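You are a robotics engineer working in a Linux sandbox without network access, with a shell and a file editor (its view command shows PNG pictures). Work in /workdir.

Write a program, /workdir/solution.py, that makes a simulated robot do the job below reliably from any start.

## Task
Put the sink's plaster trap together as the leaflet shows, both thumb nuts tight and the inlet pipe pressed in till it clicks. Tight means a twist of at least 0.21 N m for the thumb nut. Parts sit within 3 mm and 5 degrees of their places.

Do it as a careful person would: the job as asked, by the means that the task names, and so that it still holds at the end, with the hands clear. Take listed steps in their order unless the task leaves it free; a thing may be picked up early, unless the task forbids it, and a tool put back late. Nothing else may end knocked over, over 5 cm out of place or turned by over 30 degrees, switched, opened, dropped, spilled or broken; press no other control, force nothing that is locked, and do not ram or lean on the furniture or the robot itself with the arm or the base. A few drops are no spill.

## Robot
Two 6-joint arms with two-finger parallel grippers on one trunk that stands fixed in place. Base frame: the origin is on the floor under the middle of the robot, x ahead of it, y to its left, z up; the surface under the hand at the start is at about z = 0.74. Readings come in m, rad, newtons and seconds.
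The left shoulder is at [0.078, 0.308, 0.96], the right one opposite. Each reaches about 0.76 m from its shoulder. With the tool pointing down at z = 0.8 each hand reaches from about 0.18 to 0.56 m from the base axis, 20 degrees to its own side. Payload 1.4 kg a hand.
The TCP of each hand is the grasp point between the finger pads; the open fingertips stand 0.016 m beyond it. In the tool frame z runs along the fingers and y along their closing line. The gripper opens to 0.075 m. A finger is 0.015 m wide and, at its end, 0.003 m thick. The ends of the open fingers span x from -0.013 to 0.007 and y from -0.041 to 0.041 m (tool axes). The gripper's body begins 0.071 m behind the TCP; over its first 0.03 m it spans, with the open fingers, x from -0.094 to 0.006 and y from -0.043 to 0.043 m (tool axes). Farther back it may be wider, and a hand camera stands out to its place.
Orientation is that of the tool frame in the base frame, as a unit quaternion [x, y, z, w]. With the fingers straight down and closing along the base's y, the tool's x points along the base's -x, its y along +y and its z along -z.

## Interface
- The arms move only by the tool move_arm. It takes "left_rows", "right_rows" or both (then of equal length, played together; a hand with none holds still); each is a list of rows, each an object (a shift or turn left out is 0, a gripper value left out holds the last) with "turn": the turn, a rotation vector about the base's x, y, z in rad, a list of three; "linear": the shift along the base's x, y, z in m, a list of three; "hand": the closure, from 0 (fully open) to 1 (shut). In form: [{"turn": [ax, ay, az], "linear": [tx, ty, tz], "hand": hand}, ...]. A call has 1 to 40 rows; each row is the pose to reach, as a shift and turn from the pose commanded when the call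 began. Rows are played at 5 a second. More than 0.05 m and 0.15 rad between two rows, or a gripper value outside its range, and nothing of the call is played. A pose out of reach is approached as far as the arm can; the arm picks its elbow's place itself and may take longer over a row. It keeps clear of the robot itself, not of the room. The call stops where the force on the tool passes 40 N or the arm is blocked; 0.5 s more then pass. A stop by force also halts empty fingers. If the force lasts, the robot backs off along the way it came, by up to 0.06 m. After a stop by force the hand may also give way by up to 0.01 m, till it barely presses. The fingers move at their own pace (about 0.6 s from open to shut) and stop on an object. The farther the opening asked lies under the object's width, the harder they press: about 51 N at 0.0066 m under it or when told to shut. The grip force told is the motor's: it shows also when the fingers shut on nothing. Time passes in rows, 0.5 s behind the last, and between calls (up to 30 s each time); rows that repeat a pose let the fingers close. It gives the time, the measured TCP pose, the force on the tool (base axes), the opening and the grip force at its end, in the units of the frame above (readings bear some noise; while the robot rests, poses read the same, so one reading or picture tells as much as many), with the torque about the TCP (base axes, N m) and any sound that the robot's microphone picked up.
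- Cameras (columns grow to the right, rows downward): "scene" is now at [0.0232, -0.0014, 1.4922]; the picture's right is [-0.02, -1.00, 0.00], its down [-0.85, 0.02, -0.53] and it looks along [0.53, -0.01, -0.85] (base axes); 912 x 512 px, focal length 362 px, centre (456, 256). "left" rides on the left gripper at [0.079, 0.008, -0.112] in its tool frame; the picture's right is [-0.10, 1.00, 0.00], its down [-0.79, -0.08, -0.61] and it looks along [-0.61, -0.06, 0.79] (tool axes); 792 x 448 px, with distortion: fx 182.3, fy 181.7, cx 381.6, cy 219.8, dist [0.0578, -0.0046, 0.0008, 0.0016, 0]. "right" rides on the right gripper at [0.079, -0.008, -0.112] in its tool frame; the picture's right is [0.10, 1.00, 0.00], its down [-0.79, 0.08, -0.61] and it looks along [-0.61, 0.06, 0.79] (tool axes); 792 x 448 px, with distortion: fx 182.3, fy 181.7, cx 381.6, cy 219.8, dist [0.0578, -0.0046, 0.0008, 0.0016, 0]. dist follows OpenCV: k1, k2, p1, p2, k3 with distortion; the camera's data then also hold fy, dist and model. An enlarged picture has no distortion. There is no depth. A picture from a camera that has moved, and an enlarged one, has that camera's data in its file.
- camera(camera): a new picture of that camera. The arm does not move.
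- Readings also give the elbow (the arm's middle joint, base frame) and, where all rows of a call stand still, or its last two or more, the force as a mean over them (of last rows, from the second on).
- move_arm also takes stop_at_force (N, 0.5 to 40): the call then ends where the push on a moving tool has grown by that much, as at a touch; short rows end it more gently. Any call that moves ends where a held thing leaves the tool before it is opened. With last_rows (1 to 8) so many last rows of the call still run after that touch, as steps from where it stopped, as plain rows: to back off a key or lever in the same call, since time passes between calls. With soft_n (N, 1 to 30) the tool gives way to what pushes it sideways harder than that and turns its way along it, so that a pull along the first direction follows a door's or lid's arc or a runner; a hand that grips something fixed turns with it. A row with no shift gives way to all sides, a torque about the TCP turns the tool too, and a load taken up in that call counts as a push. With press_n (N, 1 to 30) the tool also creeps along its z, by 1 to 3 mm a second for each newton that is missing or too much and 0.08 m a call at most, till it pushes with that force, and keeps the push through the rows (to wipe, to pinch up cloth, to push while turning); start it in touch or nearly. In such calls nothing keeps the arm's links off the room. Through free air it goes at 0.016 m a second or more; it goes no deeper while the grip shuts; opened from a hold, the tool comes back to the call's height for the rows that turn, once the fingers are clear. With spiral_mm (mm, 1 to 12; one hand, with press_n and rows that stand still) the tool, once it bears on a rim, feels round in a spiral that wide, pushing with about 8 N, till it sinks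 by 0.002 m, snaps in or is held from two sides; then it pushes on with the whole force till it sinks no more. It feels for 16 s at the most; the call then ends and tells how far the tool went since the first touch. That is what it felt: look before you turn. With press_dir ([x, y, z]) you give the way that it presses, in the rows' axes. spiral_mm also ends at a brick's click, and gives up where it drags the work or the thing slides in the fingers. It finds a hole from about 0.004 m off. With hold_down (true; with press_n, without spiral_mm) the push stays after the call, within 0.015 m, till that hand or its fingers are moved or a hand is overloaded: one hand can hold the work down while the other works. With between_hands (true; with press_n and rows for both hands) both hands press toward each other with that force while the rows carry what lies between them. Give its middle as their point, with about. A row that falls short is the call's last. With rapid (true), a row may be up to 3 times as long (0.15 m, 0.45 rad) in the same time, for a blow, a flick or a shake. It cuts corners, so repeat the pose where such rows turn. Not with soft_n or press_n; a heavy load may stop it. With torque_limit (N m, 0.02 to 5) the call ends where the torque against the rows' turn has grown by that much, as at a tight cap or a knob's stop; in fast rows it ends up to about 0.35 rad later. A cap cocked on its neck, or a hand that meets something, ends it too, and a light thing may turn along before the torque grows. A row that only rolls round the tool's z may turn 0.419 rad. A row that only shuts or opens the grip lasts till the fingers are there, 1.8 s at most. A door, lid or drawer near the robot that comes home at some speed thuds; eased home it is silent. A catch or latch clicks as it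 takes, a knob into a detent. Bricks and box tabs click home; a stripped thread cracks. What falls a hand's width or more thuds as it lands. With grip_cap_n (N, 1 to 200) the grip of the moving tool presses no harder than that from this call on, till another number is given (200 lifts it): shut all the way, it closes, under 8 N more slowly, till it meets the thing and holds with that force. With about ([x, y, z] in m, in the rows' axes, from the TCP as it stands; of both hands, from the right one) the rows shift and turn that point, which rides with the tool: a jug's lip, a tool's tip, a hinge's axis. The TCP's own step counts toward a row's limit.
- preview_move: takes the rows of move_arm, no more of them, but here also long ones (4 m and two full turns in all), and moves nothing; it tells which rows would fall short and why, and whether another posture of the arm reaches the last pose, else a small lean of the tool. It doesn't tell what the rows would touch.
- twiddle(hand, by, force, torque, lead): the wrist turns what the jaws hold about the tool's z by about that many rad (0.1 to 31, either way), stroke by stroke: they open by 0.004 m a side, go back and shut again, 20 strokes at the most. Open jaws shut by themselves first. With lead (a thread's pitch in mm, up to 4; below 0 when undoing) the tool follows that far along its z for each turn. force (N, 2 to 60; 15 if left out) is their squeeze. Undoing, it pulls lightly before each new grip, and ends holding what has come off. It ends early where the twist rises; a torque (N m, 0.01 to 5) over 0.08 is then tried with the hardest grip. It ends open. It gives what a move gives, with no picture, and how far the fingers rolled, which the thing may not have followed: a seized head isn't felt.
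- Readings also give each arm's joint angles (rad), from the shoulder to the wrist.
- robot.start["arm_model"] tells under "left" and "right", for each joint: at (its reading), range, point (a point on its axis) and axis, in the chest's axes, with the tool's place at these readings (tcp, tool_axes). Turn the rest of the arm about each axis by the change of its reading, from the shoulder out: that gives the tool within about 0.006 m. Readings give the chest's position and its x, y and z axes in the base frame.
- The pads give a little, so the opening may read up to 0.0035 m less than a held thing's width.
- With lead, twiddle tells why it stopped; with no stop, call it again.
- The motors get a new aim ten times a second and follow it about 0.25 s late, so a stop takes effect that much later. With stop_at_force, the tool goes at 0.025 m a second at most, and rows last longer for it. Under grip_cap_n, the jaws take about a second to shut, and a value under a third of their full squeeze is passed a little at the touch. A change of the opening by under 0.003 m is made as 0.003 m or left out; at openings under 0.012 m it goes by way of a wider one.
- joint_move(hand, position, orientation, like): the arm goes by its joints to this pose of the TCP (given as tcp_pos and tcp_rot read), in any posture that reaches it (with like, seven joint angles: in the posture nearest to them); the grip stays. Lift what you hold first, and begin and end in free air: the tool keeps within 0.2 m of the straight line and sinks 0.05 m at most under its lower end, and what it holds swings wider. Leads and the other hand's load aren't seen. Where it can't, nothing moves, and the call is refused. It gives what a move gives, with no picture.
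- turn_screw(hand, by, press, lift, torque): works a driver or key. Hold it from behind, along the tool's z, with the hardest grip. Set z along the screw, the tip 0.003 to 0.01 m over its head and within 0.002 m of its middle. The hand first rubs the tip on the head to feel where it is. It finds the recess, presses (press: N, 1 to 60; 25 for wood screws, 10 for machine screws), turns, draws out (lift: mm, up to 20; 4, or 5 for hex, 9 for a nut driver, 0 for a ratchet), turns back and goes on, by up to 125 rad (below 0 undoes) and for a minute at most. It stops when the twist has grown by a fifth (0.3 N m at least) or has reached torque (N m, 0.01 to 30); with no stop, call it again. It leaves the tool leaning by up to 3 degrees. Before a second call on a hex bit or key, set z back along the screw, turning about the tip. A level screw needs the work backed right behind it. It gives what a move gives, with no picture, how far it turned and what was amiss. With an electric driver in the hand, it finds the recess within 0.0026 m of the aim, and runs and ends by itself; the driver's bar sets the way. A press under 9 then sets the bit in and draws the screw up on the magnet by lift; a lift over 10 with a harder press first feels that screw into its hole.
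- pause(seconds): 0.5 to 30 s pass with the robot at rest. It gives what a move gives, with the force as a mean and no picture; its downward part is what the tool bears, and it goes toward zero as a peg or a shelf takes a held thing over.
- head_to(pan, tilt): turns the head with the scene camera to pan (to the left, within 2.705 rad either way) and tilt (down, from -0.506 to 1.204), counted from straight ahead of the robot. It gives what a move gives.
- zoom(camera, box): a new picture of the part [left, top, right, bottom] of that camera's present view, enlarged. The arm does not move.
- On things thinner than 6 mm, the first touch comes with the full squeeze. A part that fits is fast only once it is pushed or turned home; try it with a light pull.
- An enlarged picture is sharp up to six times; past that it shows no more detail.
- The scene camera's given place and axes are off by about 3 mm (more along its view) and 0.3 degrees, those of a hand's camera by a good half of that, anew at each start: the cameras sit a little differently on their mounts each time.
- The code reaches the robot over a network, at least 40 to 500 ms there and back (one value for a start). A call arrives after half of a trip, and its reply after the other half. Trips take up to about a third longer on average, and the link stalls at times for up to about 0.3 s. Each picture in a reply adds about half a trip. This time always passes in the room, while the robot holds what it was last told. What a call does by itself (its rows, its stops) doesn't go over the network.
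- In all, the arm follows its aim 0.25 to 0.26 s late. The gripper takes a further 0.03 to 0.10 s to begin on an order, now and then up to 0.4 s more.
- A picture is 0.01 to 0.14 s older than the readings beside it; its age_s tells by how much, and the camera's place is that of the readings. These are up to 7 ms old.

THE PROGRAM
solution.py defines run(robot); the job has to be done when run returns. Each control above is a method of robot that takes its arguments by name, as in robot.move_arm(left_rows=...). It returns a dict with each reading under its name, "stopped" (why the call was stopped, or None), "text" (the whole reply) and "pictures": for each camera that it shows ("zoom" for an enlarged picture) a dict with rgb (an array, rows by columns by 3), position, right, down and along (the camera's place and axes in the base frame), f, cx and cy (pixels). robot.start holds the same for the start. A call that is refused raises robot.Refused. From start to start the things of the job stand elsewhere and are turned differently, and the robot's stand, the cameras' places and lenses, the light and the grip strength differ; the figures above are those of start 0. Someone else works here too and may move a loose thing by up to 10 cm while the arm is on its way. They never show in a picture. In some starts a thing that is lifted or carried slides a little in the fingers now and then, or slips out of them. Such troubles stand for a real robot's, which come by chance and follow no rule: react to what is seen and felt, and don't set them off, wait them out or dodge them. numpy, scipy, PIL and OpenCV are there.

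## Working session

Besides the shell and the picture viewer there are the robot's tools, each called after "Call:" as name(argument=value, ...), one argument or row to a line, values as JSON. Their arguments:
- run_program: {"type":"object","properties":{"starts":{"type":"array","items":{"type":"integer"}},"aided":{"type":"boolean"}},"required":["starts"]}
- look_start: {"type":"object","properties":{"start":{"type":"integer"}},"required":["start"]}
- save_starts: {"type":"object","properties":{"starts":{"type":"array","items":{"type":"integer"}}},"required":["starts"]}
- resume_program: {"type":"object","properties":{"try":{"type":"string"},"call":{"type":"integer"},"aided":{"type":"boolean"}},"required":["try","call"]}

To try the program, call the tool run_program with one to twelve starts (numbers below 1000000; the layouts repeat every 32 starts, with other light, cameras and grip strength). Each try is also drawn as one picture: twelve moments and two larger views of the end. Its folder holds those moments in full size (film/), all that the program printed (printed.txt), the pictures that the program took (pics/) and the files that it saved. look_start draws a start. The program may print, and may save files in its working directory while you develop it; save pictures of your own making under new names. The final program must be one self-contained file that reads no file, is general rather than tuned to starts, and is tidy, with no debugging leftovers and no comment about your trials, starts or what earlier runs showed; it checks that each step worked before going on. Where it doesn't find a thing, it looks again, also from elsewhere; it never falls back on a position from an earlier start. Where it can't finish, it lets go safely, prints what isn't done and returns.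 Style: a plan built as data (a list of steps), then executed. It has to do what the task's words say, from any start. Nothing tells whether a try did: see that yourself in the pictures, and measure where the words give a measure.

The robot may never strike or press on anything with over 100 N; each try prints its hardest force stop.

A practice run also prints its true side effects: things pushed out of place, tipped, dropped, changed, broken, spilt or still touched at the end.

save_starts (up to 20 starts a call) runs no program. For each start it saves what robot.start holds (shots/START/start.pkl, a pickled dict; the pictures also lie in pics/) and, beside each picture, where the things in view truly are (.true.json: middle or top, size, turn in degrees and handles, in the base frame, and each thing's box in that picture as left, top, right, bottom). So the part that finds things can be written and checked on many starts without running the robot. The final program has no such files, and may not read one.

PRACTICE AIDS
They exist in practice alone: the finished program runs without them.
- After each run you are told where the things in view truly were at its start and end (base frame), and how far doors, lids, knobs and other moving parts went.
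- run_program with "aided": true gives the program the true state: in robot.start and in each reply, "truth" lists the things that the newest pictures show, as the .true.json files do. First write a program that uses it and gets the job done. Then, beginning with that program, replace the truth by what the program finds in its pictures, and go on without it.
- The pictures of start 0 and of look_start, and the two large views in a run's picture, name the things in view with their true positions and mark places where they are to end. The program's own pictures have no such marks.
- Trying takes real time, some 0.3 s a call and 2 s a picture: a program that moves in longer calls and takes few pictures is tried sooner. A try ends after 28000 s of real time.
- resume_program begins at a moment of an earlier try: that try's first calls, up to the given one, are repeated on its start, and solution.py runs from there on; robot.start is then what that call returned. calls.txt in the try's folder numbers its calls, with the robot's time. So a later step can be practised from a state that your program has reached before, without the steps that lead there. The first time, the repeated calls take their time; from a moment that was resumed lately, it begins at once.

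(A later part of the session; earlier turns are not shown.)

```bash
cd /workdir; cat src/a_geometry.py src/b_shapes.py
```

```text
"""Assemble the plaster trap: weirs, strainer basket, lid, thumb nuts and inlet pipe.

Parts are found and measured by fitting their edges to the pictures. Every carry is planned
against a height map of the table, and every fit is aimed by looking at the held part and
its seat in the same pictures. Lengths are in metres unless a name or a docstring says mm.
"""
import re
from contextlib import suppress
from dataclasses import dataclass, field, replace
from functools import cache
from itertools import product

import cv2
import numpy as np
from scipy import ndimage
from scipy.spatial import distance
from scipy.spatial.transform import Rotation

MM = 0.001
DEG = np.pi / 180
TABLE = 0.74
X, Y, Z = np.eye(3)


class Trouble(Exception):
    """A step could not be carried out as planned."""


# ---------------------------------------------------------------- rigid motions

def pose(shift=(0, 0, 0), turn=(0, 0, 0)):
    """Homogeneous transform from a shift and a rotation vector."""
    T = np.eye(4)
    T[:3, :3] = cv2.Rodrigues(np.array(turn, float))[0]
    T[:3, 3] = shift
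    return T


def spin(axis, angle):
    """A turn about an axis through the origin, or a stack of them for an array of angles."""
    x, y, z = axis
    K = np.array([[0, -z, y, 0], [z, 0, -x, 0], [-y, x, 0, 0], [0, 0, 0, 0]])
    angle = np.asarray(angle, float)[..., None, None]
    return np.eye(4) + np.sin(angle) * K + (1 - np.cos(angle)) * (K @ K)


def from_axes(x, y, z, origin):
    T = np.eye(4)
    T[:3] = np.column_stack([x, y, z, origin])
    u, _, v = np.linalg.svd(T[:3, :3])
    T[:3, :3] = u @ v
    return T


def inv(T):
    return np.linalg.inv(T)


def twist(x):
    return pose(x[:3], x[3:])


def untwist(T):
    return np.r_[T[:3, 3], Rotation.from_matrix(T[:3, :3]).as_rotvec()]


def apply(T, points):
    """Transform points by one pose or by a stack of poses."""
    points = np.asarray(points, float)
    shift = T[..., None, :3, 3] if points.ndim > 1 else T[..., :3, 3]
    return points @ np.swapaxes(T[..., :3, :3], -1, -2) + shift


def shifted(T, by):
    T = T.copy()
    T[..., :3, 3] += by
    return T


def gap(A, B):
    """Distance and angle between two poses."""
    x = untwist(inv(A) @ B)
    return np.linalg.norm(x[:3]), np.linalg.norm(x[3:])


def between(A, B, share):
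    turn = Rotation.from_matrix(B[:3, :3] @ A[:3, :3].T).as_rotvec()
    T = pose(turn=turn * share) @ A
    T[:3, 3] = A[:3, 3] + share * (B[:3, 3] - A[:3, 3])
    return T


def yaw_of(T):
    return np.arctan2(T[..., 1, 0], T[..., 0, 0])


def tilt_of(T):
    return np.arccos(np.clip(T[..., 2, 2], -1, 1))


def on_table(x, y, yaw=0.0):
    return pose((x, y, TABLE), Z * yaw)


# ---------------------------------------------------------------- arm kinematics

BASE = np.array([0.06, -0.3, 0.96])
SHOULDER, UPPER_ARM, WRIST_LINK = 0.02, 0.264, 0.074
FOREARM, FOREARM_BEND = np.hypot(0.06, 0.245), np.arctan2(0.06, 0.245)
TCP_OFFSET = np.array([0.044, 0.0, 0.1663])
JOINT_MIN = np.array([-2.583, -1.536, 0.035, -1.536, 0.035, -2.059])
JOINT_MAX = np.array([3.019, 2.059, 3.054, 1.536, 3.107, 2.059])
DECK_CORNER = np.array([0.162, 0.848])
HAND_BALLS = np.array([(-29, 0, -54, 78), (86, 0, -110, 28), (-44, 0, -200, 80)]) * MM
MIRROR = np.diag([1.0, -1.0, 1.0, 1.0])
SIDES = ("left", "right")


def links(side, q):
    """Poses of the shoulder, elbow, wrist and tool for six joint angles, or for rows of them."""
    q = np.transpose(q)
    shoulder = shifted(spin(Z, q[0]), BASE) @ shifted(spin(Y, q[1]), X * SHOULDER)
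    elbow = shoulder @ shifted(spin(Y, q[2]), Z * UPPER_ARM)
    wrist = elbow @ shifted(spin(Y, q[3]), (-0.06, 0, 0.245))
    tool = wrist @ shifted(spin(X, q[4] - np.pi / 2), Z * WRIST_LINK) @ spin(Z, q[5]) @ pose(TCP_OFFSET)
    frames = np.array([shoulder, elbow, wrist, tool])
    return MIRROR @ frames @ MIRROR if side == "left" else frames


def forward(side, q):
    return links(side, q)[3]


def body_gap(T):
    """How far the right hand at T stays from the robot's deck and from its own shoulder."""
    balls = apply(T, HAND_BALLS[:, :3])
    deck = np.linalg.norm(np.maximum(balls[..., ::2] - DECK_CORNER, 0), axis=-1) - HAND_BALLS[:, 3]
    return np.minimum(deck.min(-1), np.linalg.norm(balls[..., 2, :] - BASE, axis=-1) - 0.19)


def inverse(side, T):
    """Joint angles for a tool pose (or a stack of them), and by what length it is within reach."""
    if side == "left":
        T = MIRROR @ T @ MIRROR
    R = T[..., :3, :3]
    centre = T[..., :3, 3] - R @ TCP_OFFSET - BASE
    heading = np.arctan2(centre[..., 1], centre[..., 0])
    c, s = np.cos(heading), np.sin(heading)
    across = c[..., None] * R[..., 1, :] - s[..., None] * R[..., 0, :]
    pitch = np.arctan2(c * R[..., 0, 2] + s * R[..., 1, 2], R[..., 2, 2])
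    pitch = np.where(pitch < -1, pitch + 2 * np.pi, pitch)
    out = np.hypot(centre[..., 0], centre[..., 1]) - SHOULDER - WRIST_LINK * np.sin(pitch)
    up = centre[..., 2] - WRIST_LINK * np.cos(pitch)
    reach = np.hypot(out, up)
    bend = np.arccos(np.clip(
        (reach ** 2 - UPPER_ARM ** 2 - FOREARM ** 2) / (2 * UPPER_ARM * FOREARM), -1, 1))
    shoulder = np.arctan2(out, up) - np.arctan2(
        FOREARM * np.sin(bend), UPPER_ARM + FOREARM * np.cos(bend))
    elbow = bend + FOREARM_BEND
    q = np.stack([heading, shoulder, elbow, pitch - shoulder - elbow,
                  np.arccos(np.clip(across[..., 2], -1, 1)),
                  np.arctan2(across[..., 0], across[..., 1])], -1)
    return q, np.minimum(UPPER_ARM + FOREARM - reach, body_gap(T))
# ---------------------------------------------------------------- shapes

ROUND = 24


class Shape:
    """Solids, which hide and obstruct things, and edges, which show in pictures. Built in mm."""

    def __init__(self, step=4, middle=(0, 0, 0), symmetry=1):
        self.step, self.middle = step * MM, np.array(middle) * MM
        self.symmetry = symmetry
        self.boxes, self.tubes, self.lines, self.circles = [], [], [], []
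        self.marks = {}
        self.clouds = {}

    def turn_between(self, A, B):
        """The angle between two poses, leaving out turns that make no difference to the shape."""
        if self.symmetry == ROUND:
            return tilt_of(inv(A) @ B)
        return min(gap(A @ spin(Z, 2 * np.pi * k / self.symmetry), B)[1] for k in range(self.symmetry))

    def line(self, a, b):
        self.lines.append((np.array(a) * MM, np.array(b) * MM))

    def outline(self, *corners):
        for a, b in zip(corners, corners[1:] + corners[:1]):
            self.line(a, b)

    def wire(self, x, y, z):
        for i, j in product((0, 1), repeat=2):
            self.line((x[0], y[i], z[j]), (x[1], y[i], z[j]))
            self.line((x[i], y[0], z[j]), (x[i], y[1], z[j]))
            self.line((x[i], y[j], z[0]), (x[i], y[j], z[1]))

    def box(self, x, y, z, edges=True):
        self.boxes.append(np.sort([x, y, z], 1).T * MM)
        if edges:
            self.wire(x, y, z)

    def circle(self, centre, axis, radius):
        self.circles.append((np.array(centre) * MM, axis, radius * MM))

    def tube(self, foot, axis, length, radius, bore=0.0, rims=(0, 1), mouths=()):
        """A cylinder; rims and mouths name the ends whose outer and inner circles show."""
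        self.tubes.append((np.array(foot) * MM, axis, length * MM, radius * MM, bore * MM))
        for ends, r in ((rims, radius), (mouths, bore)):
            for end in ends:
                self.circle(foot + np.eye(3)[axis] * length * end, axis, r)

    def mark(self, colour, points):
        """Points at which a picture should show the given colour class."""
        self.marks[colour] = np.array(list(points), float) * MM

    def edges(self, eye, step):
        """Points along the edges and outlines that can be seen from eye, with their directions."""
        lines = list(self.lines)
        for foot, axis, length, radius, _ in self.tubes:
            along = np.eye(3)[axis]
            out = (eye - foot) * (1 - along)
            ratio = min(radius / np.linalg.norm(out), 0.999)
            out /= np.linalg.norm(out)
            for side in (-1, 1):
                p = foot + radius * (out * ratio + side * np.cross(along, out) * np.sqrt(1 - ratio ** 2))
                lines.append((p, p + along * length))
        a, b = np.array(lines).transpose(1, 0, 2)
        length = np.linalg.norm(b - a, axis=1)
        count = np.rint(length / step).astype(int)
        which = np.repeat(np.arange(len(a)), count)
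        share = (np.arange(len(which)) - (np.cumsum(count) - count)[which] + 0.5) / count[which]
        points = [a[which] + share[:, None] * (b - a)[which]]
        directions = [((b - a) / length[:, None])[which]]
        for centre, axis, radius in self.circles:
            angle = np.linspace(0, 2 * np.pi, max(8, int(2 * np.pi * radius / step)), endpoint=False)
            radial = np.roll(np.stack([0 * angle, np.cos(angle), np.sin(angle)], 1), axis, 1)
            points.append(centre + radius * radial)
            directions.append(np.cross(np.eye(3)[axis], radial))
        points, directions = np.vstack(points), np.vstack(directions)
        shown = ~self.hides(points, eye)
        return points[shown], directions[shown]

    def hides(self, points, eye):
        """Which of the points the solids hide from eye."""
        ray = eye - points
        far = np.linalg.norm(ray, axis=1)
        ray /= far[:, None]
        ray[np.abs(ray) < 1e-9] = 1e-9
        hidden = np.zeros(len(points), bool)
        if self.boxes:
            a, b = (np.array(self.boxes).transpose(1, 0, 2)[:, :, None] - points) / ray
            inside = (np.minimum(np.maximum(a, b).min(2), far) - np.maximum(np.minimum(a, b).max(2), 0))
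            hidden |= (inside > 0.3 * MM).any(0)
        for foot, axis, length, radius, bore in self.tubes:
            p, flat = points - foot, 1 - np.eye(3)[axis]
            a, b = -p[:, axis] / ray[:, axis], (length - p[:, axis]) / ray[:, axis]
            A, B, C = ray ** 2 @ flat, (ray * p) @ flat, p ** 2 @ flat
            root = np.sqrt(np.maximum(B * B - A * (C - (radius - 0.1 * MM) ** 2), 0))
            enter = np.maximum(np.maximum(np.minimum(a, b), (-B - root) / A), 0)
            leave = np.minimum(np.minimum(np.maximum(a, b), (-B + root) / A), far)
            widest = np.maximum(A * enter ** 2 + 2 * B * enter, A * leave ** 2 + 2 * B * leave) + C
            hidden |= (leave - enter > 0.3 * MM) & (widest > (bore + 0.1 * MM) ** 2)
        return hidden

    def cloud(self, step):
        """Points all over the surface of the solids."""
        if step not in self.clouds:
            def spread(a, b):
                return np.linspace(a, b, int(np.ceil(abs(b - a) / step)) + 1)
            points = []
            for low, high in self.boxes:
                grid = np.array(list(product(*map(spread, low, high))))
                points.append(grid[((grid == low) | (grid == high)).any(1)])
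            for foot, axis, length, radius, bore in self.tubes:
                for r in spread(bore, radius):
                    angle = np.linspace(0, 2 * np.pi, max(8, int(2 * np.pi * r / step)), endpoint=False)
                    for h in spread(0, length):
                        ring = np.stack([h + 0 * angle, r * np.cos(angle), r * np.sin(angle)], 1)
                        points.append(foot + np.roll(ring, axis, 1))
            self.clouds[step] = np.vstack(points)
        return self.clouds[step]


def ring_of(radius, z, count=8, x=0):
    return [(x + radius * np.cos(a), radius * np.sin(a), z)
            for a in np.arange(count) * 2 * np.pi / count]


SLOTS = {"blue": -28, "yellow": 13, "green": 54}
WEIR_HEIGHTS = {"blue": 76, "yellow": 66, "green": 56}
RACK_SLOTS = (-40, 0, 40)
FLOOR, RIM, STUD_TOP, STUD_Y, INLET_X, RACK_FLOOR = 4, 84, 104, 64, -62, 6
LID_THICKNESS, COLLAR_TOP, NUT_HEIGHT = 4, 20, 16


def tank_shape():
    """Origin under the middle of the body, x towards the outlet."""
    s = Shape(5, (0, 0, 60))
    s.wire((-96.7, 96.7), (-51.7, 51.7), (0.3, 83.6))
    s.wire((-93.1, 93.1), (-48.1, 48.1), (FLOOR, 83.6))
    s.box((-96.7, 96.7), (-51.7, 51.7), (0.3, FLOOR), edges=False)
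    for side in (-1, 1):
        s.box((side * 93.1, side * 96.7), (-51.7, 51.7), (0.3, 83.6), edges=False)
        s.box((-96.7, 96.7), (side * 48.1, side * 51.7), (0.3, 83.6), edges=False)
        s.box((-13.6, 13.6), (side * 51.7, side * 75.5), (72.5, 83.5))
        s.tube((0, side * STUD_Y, 83.5), 2, STUD_TOP - 83.5, 2.3, rims=(1,))
        for slot, face in product(SLOTS.values(), (-1, 1)):
            s.box((slot + 3 * face, slot + 7.1 * face), (side * 42.2, side * 48.1), (FLOOR, 76.3))
    s.tube((INLET_X, 0, FLOOR), 2, 9.4, 25.1, 21.5, rims=(1,), mouths=(1,))
    s.tube((96.7, 0, 52), 0, 12.2, 19.8)
    s.tube((108.9, 0, 52), 0, 15, 16, 12.6, mouths=(1,))
    s.outline((-48, -51.7, 25), (48, -51.7, 25), (48, -51.7, 45), (-48, -51.7, 45))
    s.mark("dark", product((-75, -45, -10, 30, 75), (-28, 0, 28), (RIM,)))
    return s


def weir_shape(colour):
    """Origin under the middle, x across the plate."""
    height = WEIR_HEIGHTS[colour]
    s = Shape(3, (0, 0, height / 2), 2)
    s.box((-2.5, 2.5), (-47, 47), (0, height))
    s.mark(colour, product((0,), (-40, -20, 0, 20, 40), (height - 1, height - 10, height - 25)))
    return s


def rack_shape():
    s = Shape(4, (0, 0, 10), 2)
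    for x in ((-56, -43.1), (-36.9, -3.1), (3.1, 36.9), (43.1, 56)):
        s.box(x, (-35.5, 35.5), (0, 21))
    return s


def basket_shape():
    s = Shape(2.5, (0, 0, 38), ROUND)
    s.tube((0, 0, 0), 2, 63, 21, rims=(0,))
    s.tube((0, 0, 63), 2, 13, 24, 18, mouths=(1,))
    s.mark("red", ring_of(21, 75, 12))
    return s


def lid_shape():
    """Origin under the middle, with the axes of the tank that it closes."""
    s = Shape(4, (0, 0, 8))
    s.box((-97, 97), (-52, 52), (0, LID_THICKNESS))
    for side in (-1, 1):
        s.box((-14, 14), (side * 52, side * 76), (0, LID_THICKNESS))
        s.circle((0, side * STUD_Y, LID_THICKNESS), 2, 3.8)
    s.box((-23, 43), (-6.2, 6.2), (LID_THICKNESS, 25.7))
    s.tube((INLET_X, 0, LID_THICKNESS), 2, COLLAR_TOP - LID_THICKNESS, 20.4, 16.5, mouths=(0, 1))
    s.mark("dark", [(x, 0, 16) for x in (-15, 0, 15, 35)] + ring_of(18.5, 14, 4, INLET_X)
           + list(product((-8, 8), (-66, 66), (LID_THICKNESS,))))
    s.mark("pale", product((-80, -35, 35, 80), (-40, 40), (LID_THICKNESS,)))
    return s


def nut_shape():
    s = Shape(1.5, (0, 0, NUT_HEIGHT / 2), ROUND)
    s.tube((0, 0, 0), 2, 4, 8, 3.3, rims=())
    s.tube((0, 0, 4), 2, NUT_HEIGHT - 4, 14, 3.3, mouths=(1,))
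    s.mark("dark", ring_of(8, 4) + [(0, 0, 0)])
    return s


def pipe_shape():
    """Origin in the middle of the narrow end, z towards the wide end."""
    s = Shape(2.5, (0, 0, 29), ROUND)
    s.tube((0, 0, 0), 2, 40, 16, 13.4, rims=(0,), mouths=(0,))
    s.tube((0, 0, 40), 2, 18, 21, 16, mouths=(1,))
    s.mark("pale", ring_of(8, 22, 4) + ring_of(8, 34, 4))
    return s


LEAFLET_LEAN = 29 * DEG


def leaflet_shape():
    """Origin in the middle of the lower edge, x along it, z up the leaning board."""
    s = Shape(12, (0, 0, 150))
    s.box((-210, 210), (0, 45), (0, 304), edges=False)
    s.outline((-210, 0, 0), (210, 0, 0), (210, 0, 304), (-210, 0, 304))
    s.outline((-201, 0, 7), (201, 0, 7), (201, 0, 273), (-201, 0, 273))
    s.line((-201, 0, 140), (201, 0, 140))
    s.line((0, 0, 7), (0, 0, 273))
    s.mark("pale", product((-190, -110, -90, -10, 10, 90, 110, 190), (0,), (16, 148)))
    return s


FINGER_STATIONS = ((16, -10, 5, 3), (6, -14, 7, 4), (-8, -26, 7, 8), (-25, -44, 7, 15),
                   (-42, -64, 7, 22), (-60, -92, 7, 28))


@cache
def hand_shape(opening, with_camera):
    """The gripper at an opening in mm, as blocks in the tool frame."""
    s, half = Shape(), opening / 2
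    for side in (-1, 1):
        for (z1, *_), (z0, back, front, thick) in zip(FINGER_STATIONS, FINGER_STATIONS[1:]):
            s.box((back, front), (side * (half - 0.5), side * (half + thick)), (z0, z1 + 1), False)
    s.box((-94, 10), (-half - 30, half + 30), (-75, -58), False)
    s.box((-94, 10), (-45, 45), (-101, -75), False)
    s.box((-78, -10), (-34, 34), (-275, -101), False)
    if with_camera:
        s.box((-10, 75), (-14, 14), (-136, -116), False)
        s.box((62, 101), (-24, 24), (-146, -110), False)
    return s


def link_shape(x, z):
    s = Shape()
    s.box(x, (-36, 36), z, False)
    return s


LINK_SHAPES = (link_shape((-36, 36), (0, 300)), link_shape((-90, 30), (-30, 260)),
               link_shape((-36, 36), (-30, 100)))


@cache
def finger_points(opening):
    """Points on the fingers at an opening in mm, close enough to feel out narrow gaps."""
    stations = np.array(FINGER_STATIONS, float)[::-1]
    points = []
    for z in (16, 10, 3, -5, -14, -24, -35, -47):
        back, front, thick = (np.interp(z, stations[:, 0], column) for column in stations.T[1:])
        for x in np.linspace(back, front, int((front - back) / 8) + 2):
            points += [(x, side * (opening / 2 + out), z) for side in (-1, 1) for out in (0, thick)]
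    return np.array(points) * MM


@cache
def palm_points(opening):
    points = hand_shape(opening, True).cloud(22 * MM)
    return points[points[:, 2] < -55 * MM]
```

```bash
cd /workdir; cat src/c_vision.py src/d_belief.py src/e_arm.py
```

```text
# ---------------------------------------------------------------- pictures

DIRECTIONS = 8
COLOURS = ("dark", "pale", "red", "green", "blue", "yellow")


def ramp(value, low, high):
    return np.clip((value - low) / (high - low), 0, 1)


def edge_strength(slope, brightness):
    """How surely a slope of brightness per pixel is an edge, from 0 to 1."""
    contrast = (slope / (0.012 * brightness + 1.2)) ** 2
    return contrast / (contrast + 2) * (contrast > 0.5)


def widen(image, radius, rows=True):
    size = 2 * int(round(radius)) + 1
    kernel = cv2.getStructuringElement(cv2.MORPH_ELLIPSE, (size, size)) if rows else np.ones((1, size))
    return cv2.blur(cv2.dilate(image, kernel), kernel.shape[::-1])


class View:
    """One picture without distortion, with the pose that its camera reported."""

    def __init__(self, camera, picture):
        self.camera = camera
        self.reported = from_axes(*(picture[key] for key in ("right", "down", "along", "position")))
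        self.focal = picture["f"]
        self.centre = np.array([picture["cx"], picture["cy"]]) - 0.5
        self.rgb = cv2.GaussianBlur(np.asarray(picture["rgb"], np.float32), (0, 0), 0.8)
        self.size = np.array(self.rgb.shape[1::-1])

    def pixels(self, C, points):
        """Where points show that are given in a frame with the pose C before the camera."""
        p = apply(C, points)
        return p[..., :2] / np.maximum(p[..., 2:], 0.01) * self.focal + self.centre

    def shows(self, pixels, margin=4):
        return ((pixels > margin) & (pixels < self.size - 1 - margin)).all(-1)

    def outline(self, shape, C, step):
        """Visible edge points of a shape, fewer where an edge is foreshortened, with their pixels and
        the edges' normals in the picture."""
        points, directions = shape.edges(inv(C)[:3, 3], step)
        pixels = self.pixels(C, points)
        along = self.pixels(C, points + directions * 1e-4) - pixels
        length = np.linalg.norm(along, axis=1) + 1e-12
        share = np.minimum(length / (0.6 * np.percentile(length, 90)), 1)
        kept = np.diff(np.floor(np.cumsum(share)), prepend=0) > 0
        return points[kept], pixels[kept], along[kept, ::-1] * (-1, 1) / length[kept, None]

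    def edges_across(self, pixels, normals, reach):
        """Offsets and strengths of the edges on a line across each of the pixels."""
        steps = np.arange(-reach - 2, reach + 3)
        line = pixels[:, None] + normals[:, None] * steps[:, None]
        profile = 0
        for aside in (-2, 0, 2):
            spots = (line + normals[:, None, ::-1] * (-aside, aside)).astype(np.float32)
            profile += cv2.remap(self.rgb, spots, None, cv2.INTER_LINEAR,
                                 borderMode=cv2.BORDER_REPLICATE) / 3
        change = profile[:, 2:] - profile[:, :-2]
        slope = np.sqrt(np.einsum("ijk,ijk->ij", change, change) / 12)
        before, here, after = slope[:, :-2], slope[:, 1:-1], slope[:, 2:]
        peak = (here >= before) & (here > after)
        offsets = steps[2:-2] + peak * 0.5 * (before - after) / np.minimum(before - 2 * here + after, -1e-6)
        return offsets, (peak * edge_strength(here, profile[:, 2:-2, 1])).astype(np.float32)

    def balanced(self):
        """The picture relative to the colour of the table, which is its commonest light one."""
        sample = self.rgb[::8, ::8].reshape(-1, 3)
        order = np.argsort(sample.min(1))
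        return self.rgb / np.median(sample[order[len(order) * 6 // 10:len(order) * 9 // 10]], 0)

    def colours(self):
        """How well each pixel belongs to each of the colour classes."""
        r, g, b = self.balanced().transpose(2, 0, 1)
        light = (r + g + b) / 3 + 0.05
        return np.array([1 - ramp(light, 0.55, 0.9), ramp(light, 0.4, 0.7),
                         ramp((r - np.maximum(g, b)) / light, 0.25, 0.6),
                         ramp((g - np.maximum(r, b)) / light, 0.1, 0.3),
                         ramp((b - np.maximum(r, g)) / light, 0.2, 0.5),
                         ramp((np.minimum(r, g) - b) / light, 0.35, 0.7)], np.float32)

    def slopes(self):
        """Edge strength and the direction of the edge's normal at each pixel."""
        dx, dy = (cv2.Sobel(self.rgb, cv2.CV_32F, *order, scale=1 / 8) for order in ((1, 0), (0, 1)))
        xx, yy, xy = (np.einsum("ijk,ijk->ij", a, b) / 3 for a, b in ((dx, dx), (dy, dy), (dx, dy)))
        return edge_strength(np.sqrt(xx + yy), self.rgb[..., 1]), np.arctan2(2 * xy, xx - yy) / 2


# ---------------------------------------------------------------- fitting a shape to a picture

@dataclass
class Fit:
    """A pose before the camera, what the edges tell about it, and how well they bear it out."""
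    C: np.ndarray
    information: np.ndarray
    pull: np.ndarray
    support: float
    shown: float


def edge_model(view, shape, C, hidden):
    """The edge points in view, and how their pixels move across the edges with a twist of C."""
    points, pixels, normals = view.outline(shape, C, shape.step)
    p = apply(C, points)
    keep = view.shows(pixels) & (p[:, 2] > 0.03) & ~hidden(p)
    points, pixels, normals, p = points[keep], pixels[keep], normals[keep], p[keep]
    scale = view.focal / p[:, 2:]
    across = scale * np.c_[normals, -(normals * p[:, :2]).sum(1) / p[:, 2]] @ C[:3, :3]
    blur = np.hypot(0.7, 0.25 * MM * scale)
    return pixels, normals, np.c_[across, np.cross(points, across)], blur, keep.mean()


def best_twist(view, pixels, normals, jacobian, blur, root):
    """Annealed random search for the twist, of covariance root @ root.T, that meets most edges."""
    rng = np.random.default_rng(0)
    some = rng.permutation(len(pixels))[:220]
    moves = (jacobian[some] @ root).astype(np.float32)
    spread = np.linalg.norm(moves, axis=1).mean()
    reach = int(min(170, 3 * spread + 5))
    strengths = view.edges_across(pixels[some], normals[some], reach)[1]
    starts = np.arange(len(some)) * (2 * reach + 1)
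    guesses = np.vstack([np.zeros(6), rng.normal(size=(int(min(4000, 300 * spread)), 6))])
    finest = max(blur.mean(), 1)
    width = max(spread / 5, finest)
    while True:
        spots = np.clip(guesses.astype(np.float32) @ moves.T + (reach + 0.5), 0, 2 * reach).astype(np.int32)
        met = widen(strengths, width, rows=False).ravel()[spots + starts].mean(1)
        best = guesses[np.argsort(0.006 * (guesses ** 2).sum(1) - met)[:50]]
        if width <= finest:
            return root @ best[0]
        width = max(width / 1.5, finest)
        scatter = np.linalg.cholesky(inv(moves.T @ moves / len(some) / width ** 2 + np.eye(6)))
        guesses = np.vstack([best, np.repeat(best, 30, 0) + rng.normal(size=(1500, 6)) @ scatter.T * 0.7])


def fit_edges(view, shape, expected, covariance, hidden):
    """Fit a shape that is expected at a pose before the camera; None where too little shows."""
    root = np.linalg.cholesky(covariance + 1e-12 * np.eye(6))
    prior, C = inv(root @ root.T), expected
    for share in (1.0, 0.25, 0, 0):
        pixels, normals, jacobian, blur, shown = edge_model(view, shape, C, hidden)
        if len(pixels) < 20:
            return None
        if share:
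            C = C @ twist(best_twist(view, pixels, normals, jacobian, blur, root * share))
            continue
        offsets, strengths = view.edges_across(pixels, normals, int(6 * blur.mean() + 6))
        x, away, rows = np.zeros(6), untwist(inv(expected) @ C), np.arange(len(pixels))
        for slack in (2.0, 1.5, 1.2, 1.0, 1.0):
            weights = strengths * np.exp(-0.5 * ((offsets - (jacobian @ x)[:, None]) / (slack * blur)) ** 2)
            nearest = weights.argmax(1)
            weight, offset = weights[rows, nearest], offsets[rows, nearest]
            trust = weight / (0.6 * blur[:, 0]) ** 2 * min(1, 20 / (weight.sum() + 1e-9))
            information = (jacobian.T * trust) @ jacobian
            x = np.linalg.solve(information + 0.4 * prior, (jacobian.T * trust) @ offset - 0.4 * prior @ away)
        C = C @ twist(x)
    chance = (strengths.mean(1) * 2.5 * blur[:, 0]).mean()
    pull = (jacobian.T * trust) @ (offset - jacobian @ x)
    return Fit(C, information, pull, weight.mean() - 0.5 * chance, shown)


# ---------------------------------------------------------------- searching the table

class Search:
    """Looks for shapes on the table by sliding their colours and edges over one picture."""

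    PAD = 160

    def __init__(self, view, camera_pose, region, cell=3 * MM):
        self.view, self.C, self.region, self.cell = view, inv(camera_pose), region, cell
        middle = np.append(np.mean(region, 0), TABLE)
        radius = max(1, 0.7 * cell * view.focal / apply(self.C, middle)[2])
        strength, normal = view.slopes()
        layers = [widen(strength * np.cos(normal - k * np.pi / DIRECTIONS) ** 8, radius)
                  for k in range(DIRECTIONS)]
        layers = list(layers - 0.7 * np.mean(layers, 0)) + [widen(c, radius / 2) for c in view.colours()]
        self.layers = np.pad(np.array(layers, np.float32), ((0, 0), (self.PAD,) * 2, (self.PAD,) * 2))

    def index(self, pixels, layer=0):
        column, row = np.rint(pixels).astype(np.int32).T
        return (layer * self.layers.shape[1] + row) * self.layers.shape[2] + column

    def score(self, cells, template):
        return self.layers.take(cells[:, None] + template, mode="clip").mean(1)

    def candidates(self, shape, rests, count, tile=0.09):
        """The likeliest poses, best first; rests are the poses it can have at the table's origin."""
        grid = np.arange(-tile / 2, tile / 2, self.cell)
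        shifts = np.array(list(product(grid, grid, [0])))
        corners = [np.arange(low + tile / 2, high + tile / 2, tile) for low, high in zip(*self.region)]
        found = []
        for x, y in product(*corners):
            middle = apply(rests[0], shape.middle) * Z + (x, y, TABLE)
            pixels = self.view.pixels(self.C, middle + shifts)
            shown = np.flatnonzero(self.view.shows(pixels))
            cells, anchor = self.index(pixels[shown] + self.PAD), self.view.pixels(self.C, middle)
            for T in shifted(rests, (x, y, TABLE)) if len(shown) else ():
                tint = np.min([self.score(cells, self.index(
                    self.view.pixels(self.C @ T, points) - anchor, DIRECTIONS + COLOURS.index(colour)))
                    for colour, points in shape.marks.items()], 0)
                likely = np.flatnonzero(tint > 0.55)
                if len(likely):
                    _, pixels, normals = self.view.outline(shape, self.C @ T, 2.5 * shape.step)
                    layer = np.rint(np.arctan2(*normals.T[::-1]) / np.pi * DIRECTIONS).astype(int) % DIRECTIONS
                    score = np.zeros((len(grid),) * 2)
                    score.flat[shown[likely]] = self.score(cells[likely], self.index(pixels - anchor, layer)) * tint[likely]
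                    peaks = np.flatnonzero((score == ndimage.maximum_filter(score, 7)) & (score > 0.12))
                    found += [(score.flat[peak], shifted(T, shifts[peak])) for peak in peaks]
        found.sort(key=lambda item: -item[0])
        chosen = []
        for score, T in found:
            if all(np.linalg.norm(apply(T, shape.middle) - apply(U, shape.middle)) > 4 * self.cell
                   or shape.turn_between(T, U) > 40 * DEG for _, U in chosen):
                chosen.append((score, T))
            if len(chosen) == count:
                break
        return chosen
# ---------------------------------------------------------------- what is known

def spread(shift, turn):
    """Standard deviations of a twist, from mm and degrees."""
    return np.r_[np.ones(3) * shift * MM, np.ones(3) * turn * DEG]


class Belief:
    """One Gaussian over blocks of six errors each: of cameras, of joints and of the parts' poses."""

    def __init__(self):
        self.slices, self.mean, self.covariance = {}, np.zeros(0), np.zeros((0, 0))

    def __getitem__(self, name):
        return self.mean[self.slices[name]]

    def forget(self, name, deviations, keep=0.0):
        """Let a block fall back, wholly or in part, to zero with the given deviations."""
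        if name not in self.slices:
            self.slices[name] = slice(len(self.mean), len(self.mean) + 6)
            self.mean, self.covariance = np.pad(self.mean, (0, 6)), np.pad(self.covariance, (0, 6))
        block = self.slices[name]
        self.mean[block] *= keep
        self.covariance[block] *= keep
        self.covariance[:, block] *= keep
        self.doubt(name, deviations * np.sqrt(1 - keep ** 2))

    def doubt(self, name, deviations):
        """Widen a block by six independent deviations, or along each row of a matrix."""
        block, rows = self.slices[name], np.diag(deviations) if np.ndim(deviations) == 1 else deviations
        self.covariance[block, block] += rows.T @ rows

    def jacobian(self, predict, names):
        """How the pose that predict() returns is twisted by the errors of the named blocks."""
        back, H = inv(predict()), np.zeros((6, len(self.mean)))
        for name, k in product(names, range(6)):
            i = self.slices[name].start + k
            self.mean[i] += 1e-6
            D = (back @ predict()) / 1e-6
            self.mean[i] -= 1e-6
            H[:, i] = D[0, 3], D[1, 3], D[2, 3], D[2, 1], D[0, 2], D[1, 0]
        return H

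    def uncertainty(self, predict, names):
        H = self.jacobian(predict, names)
        return H @ self.covariance @ H.T

    def learn(self, predict, names, fit):
        """Iterated Kalman update with a fit of the pose that predict() returns."""
        before = self.mean.copy()
        for _ in range(3):
            H = self.jacobian(predict, names)
            gain = self.covariance @ H.T @ inv(fit.information @ H @ self.covariance @ H.T + np.eye(6))
            miss = H @ (self.mean - before) - untwist(inv(fit.C) @ predict())
            self.mean = before + gain @ (fit.information @ miss + fit.pull)
        self.covariance -= gain @ fit.information @ H @ self.covariance
        self.covariance = (self.covariance + self.covariance.T) / 2


class Part:
    """A thing with a pose on the table (parent None), in a hand or on another part.
    One that sways can lean about its y axis while it stands on the table."""

    def __init__(self, belief, name, shape, rests, sway=0.0):
        self.belief, self.name, self.shape, self.rests, self.sway = belief, name, shape, rests, sway
        self.parent = self.local = self.pivot = None

    def put(self, T, deviations, parent=None, pivot=None):
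        """Start anew from a pose; its errors are along the parent's axes and about the pivot."""
        self.parent = parent
        self.local = T if parent is None else inv(parent.pose()) @ T
        self.pivot = apply(self.local, self.shape.middle) if pivot is None else pivot
        self.belief.forget(self.name, deviations)
        self.loosen()

    def loosen(self, deviations=np.zeros(6)):
        """Allow that it has moved or swayed unseen."""
        self.belief.doubt(self.name, deviations)
        if self.parent is None:
            axis = self.local[:3, 1] * self.sway
            self.belief.doubt(self.name, np.r_[np.cross(axis, self.pivot - self.local[:3, 3]), axis][None])

    def lose(self):
        self.parent = self.local = None

    def root(self):
        """The part on which this one sits, or else itself."""
        return self.parent if isinstance(self.parent, Part) else self

    def known(self):
        return self.root().local is not None

    def relative(self):
        error = self.belief[self.name]
        return pose(self.pivot + error[:3], error[3:]) @ shifted(self.local, -self.pivot)

    def pose(self):
        return self.relative() if self.parent is None else self.parent.pose() @ self.relative()

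    def steadied(self):
        """Its pose without the sway, which the fingers take out as they shut."""
        T = self.pose()
        return pose(T[:3, 3], Z * yaw_of(T)) if self.parent is None and tilt_of(T) < 4 * self.sway else T

    def middle(self):
        return apply(self.pose(), self.shape.middle)

    def blocks(self):
        return [self.name] + ([] if self.parent is None else self.parent.blocks())
# ---------------------------------------------------------------- arms

FULL_OPENING = 0.075
STIFFNESS = np.array([80.0, 80.0, 80.0, 10.0, 10.0, 10.0])
FRICTION = np.array([0.18, 0.75, 0.55, 0.3, 0.28, 0.33]) * DEG
SHAKE = np.array([0.5, 1.5, -1.2, 0.8, 0.6, 0.7]) * DEG
PLAY = np.full(6, 0.2 * DEG)
STRETCHED = 55 * DEG
PARK = np.array([-0.9, -0.2, 1.75, 1.42, np.pi / 2, 0.0])


def tucked(q):
    """The parking posture, turned to where the arm points at q."""
    return np.r_[q[0], PARK[1:]]


class Arm:
    """One arm. Joint angles are true ones: the readings plus the offsets that the cameras found."""

    def __init__(self, world, side):
        self.world, self.side, self.belief = world, side, world.belief
        self.belief.forget(side + " base", spread((13, 11, 4), (0.02, 0.02, 0.3)))
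        self.belief.forget(side + " joints", np.array([0.8, 1, 1.3, 2.8, 2.5, 2.5]) * DEG)
        self.belief.forget(side + " play", PLAY)
        self.belief.forget(side + " camera", spread((1.7, 1.7, 3), 0.25))
        self.read_joints = np.zeros(6)
        self.read(world.robot.start)
        self.lead = np.stack([np.zeros(6), FRICTION], 1)
        self.lead_covariance = np.tile(np.diag([0.1, 0.04]) * DEG ** 2, (6, 1, 1))
        self.resume()
        self.held = None

    def read(self, reply):
        self.reported = pose(reply[self.side + "_tcp_pos"],
                             Rotation.from_quat(reply[self.side + "_tcp_rot"]).as_rotvec())
        self.opening = reply[self.side + "_grip_width"]
        joints = inverse(self.side, self.reported)[0]
        moved = np.linalg.norm(joints - self.read_joints)
        if moved > 0.006:
            self.belief.forget(self.side + " play", PLAY, 0.9 * np.exp(-moved / 0.5))
        self.read_joints = joints

    def offsets(self):
        return self.belief[self.side + " joints"] + self.belief[self.side + " play"]

    def joints(self):
        return self.read_joints + self.offsets()

    def base(self):
        return twist(self.belief[self.side + " base"])

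    def links(self, q):
        return self.base() @ links(self.side, q)

    def pose(self):
        return self.links(self.joints())[3]

    def target(self):
        """The tool's pose that was last aimed at."""
        return self.links(self.aim + self.offsets())[3]

    def roll(self):
        """The last joint's angle in degrees, clockwise as seen from behind the tool."""
        return self.joints()[5] / DEG * (1 if self.side == "right" else -1)

    def blocks(self):
        return [f"{self.side} {block}" for block in ("base", "joints", "play")]

    def reach(self, T):
        """Joint angles for tool poses, the reach to spare and the room left to the joints' ends."""
        q, spare = inverse(self.side, inv(self.base()) @ T)
        read = q - self.offsets()
        return q, spare, np.minimum(read - JOINT_MIN, JOINT_MAX - read).min(-1)

    def solve(self, T):
        q, spare, room = self.reach(T)
        if spare < 1 * MM or room < 0.01:
            raise Trouble(f"the {self.side} arm does not reach the place")
        return q

    def resume(self):
        """Go on from where the arm is, after the robot has changed its own command."""
        self.commanded, self.aim = self.reported, self.read_joints
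        self.heading, self.trim = np.zeros(6), np.zeros(3)
        self.lead[:, 0] = 0
        self.lead_covariance[:, 0, 0] += (0.5 * DEG) ** 2

    def play(self, poses, opening=None, **options):
        """Send poses, as the robot reads them, in as many rows and calls as they need."""
        rows = [self.commanded]
        for T in poses:
            last = rows[-1]
            count = int(max(np.divide(gap(last, T), (0.045, 0.14)))) + 1
            rows += [between(last, T, (k + 1) / count) for k in range(count)]
        hand = {} if opening is None else {"hand": float(np.clip(1 - opening / FULL_OPENING, 0, 1))}
        for first in range(1, len(rows), 40):
            batch, start = rows[first:first + 40], self.commanded
            turns = Rotation.from_matrix(np.array(batch)[:, :3, :3] @ start[:3, :3].T).as_rotvec()
            reply = self.world.call("move_arm", **options, **{self.side + "_rows": [
                {"linear": (T - start)[:3, 3].tolist(), "turn": turn.tolist(), **hand}
                for T, turn in zip(batch, turns)]})
            self.commanded = batch[-1]
            if "out of reach" in reply["text"]:
                reply["stopped"] = reply["stopped"] or "out of reach"
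            if reply["stopped"]:
                self.resume()
                break
        return reply

    def grip(self, opening, **options):
        return self.play([self.commanded], opening, **options)

    def command(self, aim, heading):
        q = aim + self.lead[:, 0] + self.lead[:, 1] * heading
        return shifted(forward(self.side, np.clip(q, JOINT_MIN + 0.015, JOINT_MAX - 0.015)), self.trim)

    def error(self):
        return (self.target() - self.pose())[:3, 3]

    def take_up(self, axes=1.0):
        """Make up, from now on, for what the tool has missed its aim by."""
        self.trim += axes * np.clip(self.error(), -0.01, 0.01)

    def behind(self):
        return inverse(self.side, self.commanded)[0] - self.read_joints

    def learn_lead(self, joints):
        """Correct the sag and the friction of some joints from how far they stayed behind."""
        behind = self.behind()
        for j in np.flatnonzero(joints):
            h = np.array([1, self.heading[j]])
            P = self.lead_covariance[j] + np.diag([0.08, 0.04]) ** 2 * DEG ** 2
            gain = P @ h / (h @ P @ h + (0.2 * DEG) ** 2)
            self.lead[j] += gain * np.clip(behind[j] - h @ self.lead[j], -DEG, DEG)
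            self.lead_covariance[j] = P - np.outer(gain, h @ P)
        self.lead[:, 0] = np.clip(self.lead[:, 0], -2.5 * DEG, 2.5 * DEG)
        self.lead[:, 1] = np.clip(self.lead[:, 1], 0.4 * FRICTION, 2 * FRICTION)

    def follow(self, path, free=True, strains=0.0, **options):
        """Pass through joint angles, one a row, leading each joint by what friction holds it back."""
        poses, before, path = [], self.read_joints, np.array(path) - self.offsets()
        for aim, strained in zip(path, path + strains):
            self.heading = np.clip(self.heading + (aim - self.aim) / (0.15 * DEG), -1, 1)
            self.aim = aim
            poses.append(self.command(strained, self.heading))
        reply = self.play(poses, **options)
        if free:
            if reply["stopped"] or np.linalg.norm(self.error()) > 0.03:
                raise Trouble(f"the {self.side} arm was held up on its way")
            if self.aim[2] > STRETCHED:
                self.learn_lead((np.abs(self.heading) == 1) & (np.abs(self.aim - before) > DEG))
        return reply

    def go(self, waypoints, **options):
        """Move through joint angles, easing into each of them."""
        path, self.trim = [self.aim + self.offsets()], np.zeros(3)
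        for q in waypoints:
            start = path[-1]
            travel = np.divide(gap(forward(self.side, start), forward(self.side, q)), (0.04, 0.13))
            path += [start + (q - start) * share for share in eased(max(*travel, np.abs(q - start).max() / 0.13))]
        return self.follow(path[1:], **options)

    def slide(self, T, pace=0.015, **options):
        """Move the tool in a straight line to T, by at most pace a row."""
        start = self.target()
        shares = eased(max(np.divide(gap(start, T), (pace, 5 * pace))))
        return self.follow([self.solve(between(start, T, share)) for share in shares], **options)

    def strain(self, q, point):
        """How far the joints give for each newton with which the tool bears down on a point."""
        T, moved = self.links(q)[3], self.links(q + 1e-6 * np.eye(6))[3]
        return (point[2] - apply(moved @ inv(T), point)[:, 2]) / 1e-6 / STIFFNESS

    def bear(self, poses, forces, point):
        """Pass through poses while bearing straight down on a point with the given forces."""
        path = [self.solve(T) for T in poses]
        strains = np.array([self.strain(q, point) for q in path]) * np.reshape(forces, (-1, 1))
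        return self.follow(path, False, strains)

    def shake(self, poses, strength):
        """Pass through poses with the joints shaken to and fro, so that friction cannot hold them off.
        The shaking dies down at the last pose."""
        rows = []
        for k, share in enumerate(np.r_[np.ones(len(poses)), np.linspace(0.9, 0, 10)]):
            self.aim = self.solve(poses[min(k, len(poses) - 1)]) - self.offsets()
            rows.append(self.command(self.aim + SHAKE * strength * share * (-1) ** k, 0))
        self.heading = np.zeros(6)
        return self.play(rows)

    def settle(self, T, tolerance):
        """Slide to a pose and, if friction or sag keep the tool off it, shake it there."""
        self.slide(T, free=False)
        for attempt in range(3):
            if np.linalg.norm(self.error()) < tolerance:
                break
            self.take_up(attempt > 0)
            self.shake([T] * 2, 1)

    def roll_torque(self, reply):
        """The torque against a clockwise roll: the mean of its reading and of what the last joint's lag tells."""
        lag = abs(self.behind()[5] - self.lead[5, 0]) - FRICTION[5]
        return (reply[self.side + "_torque"][2] + STIFFNESS[5] * lag) / 2


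def eased(steps):
    """Shares of a move that begins and ends slowly, and is no faster than one of so many even steps."""
    share = np.linspace(0, 1, int(1.5 * steps) + 3)[1:]
    return share ** 2 * (3 - 2 * share)
```

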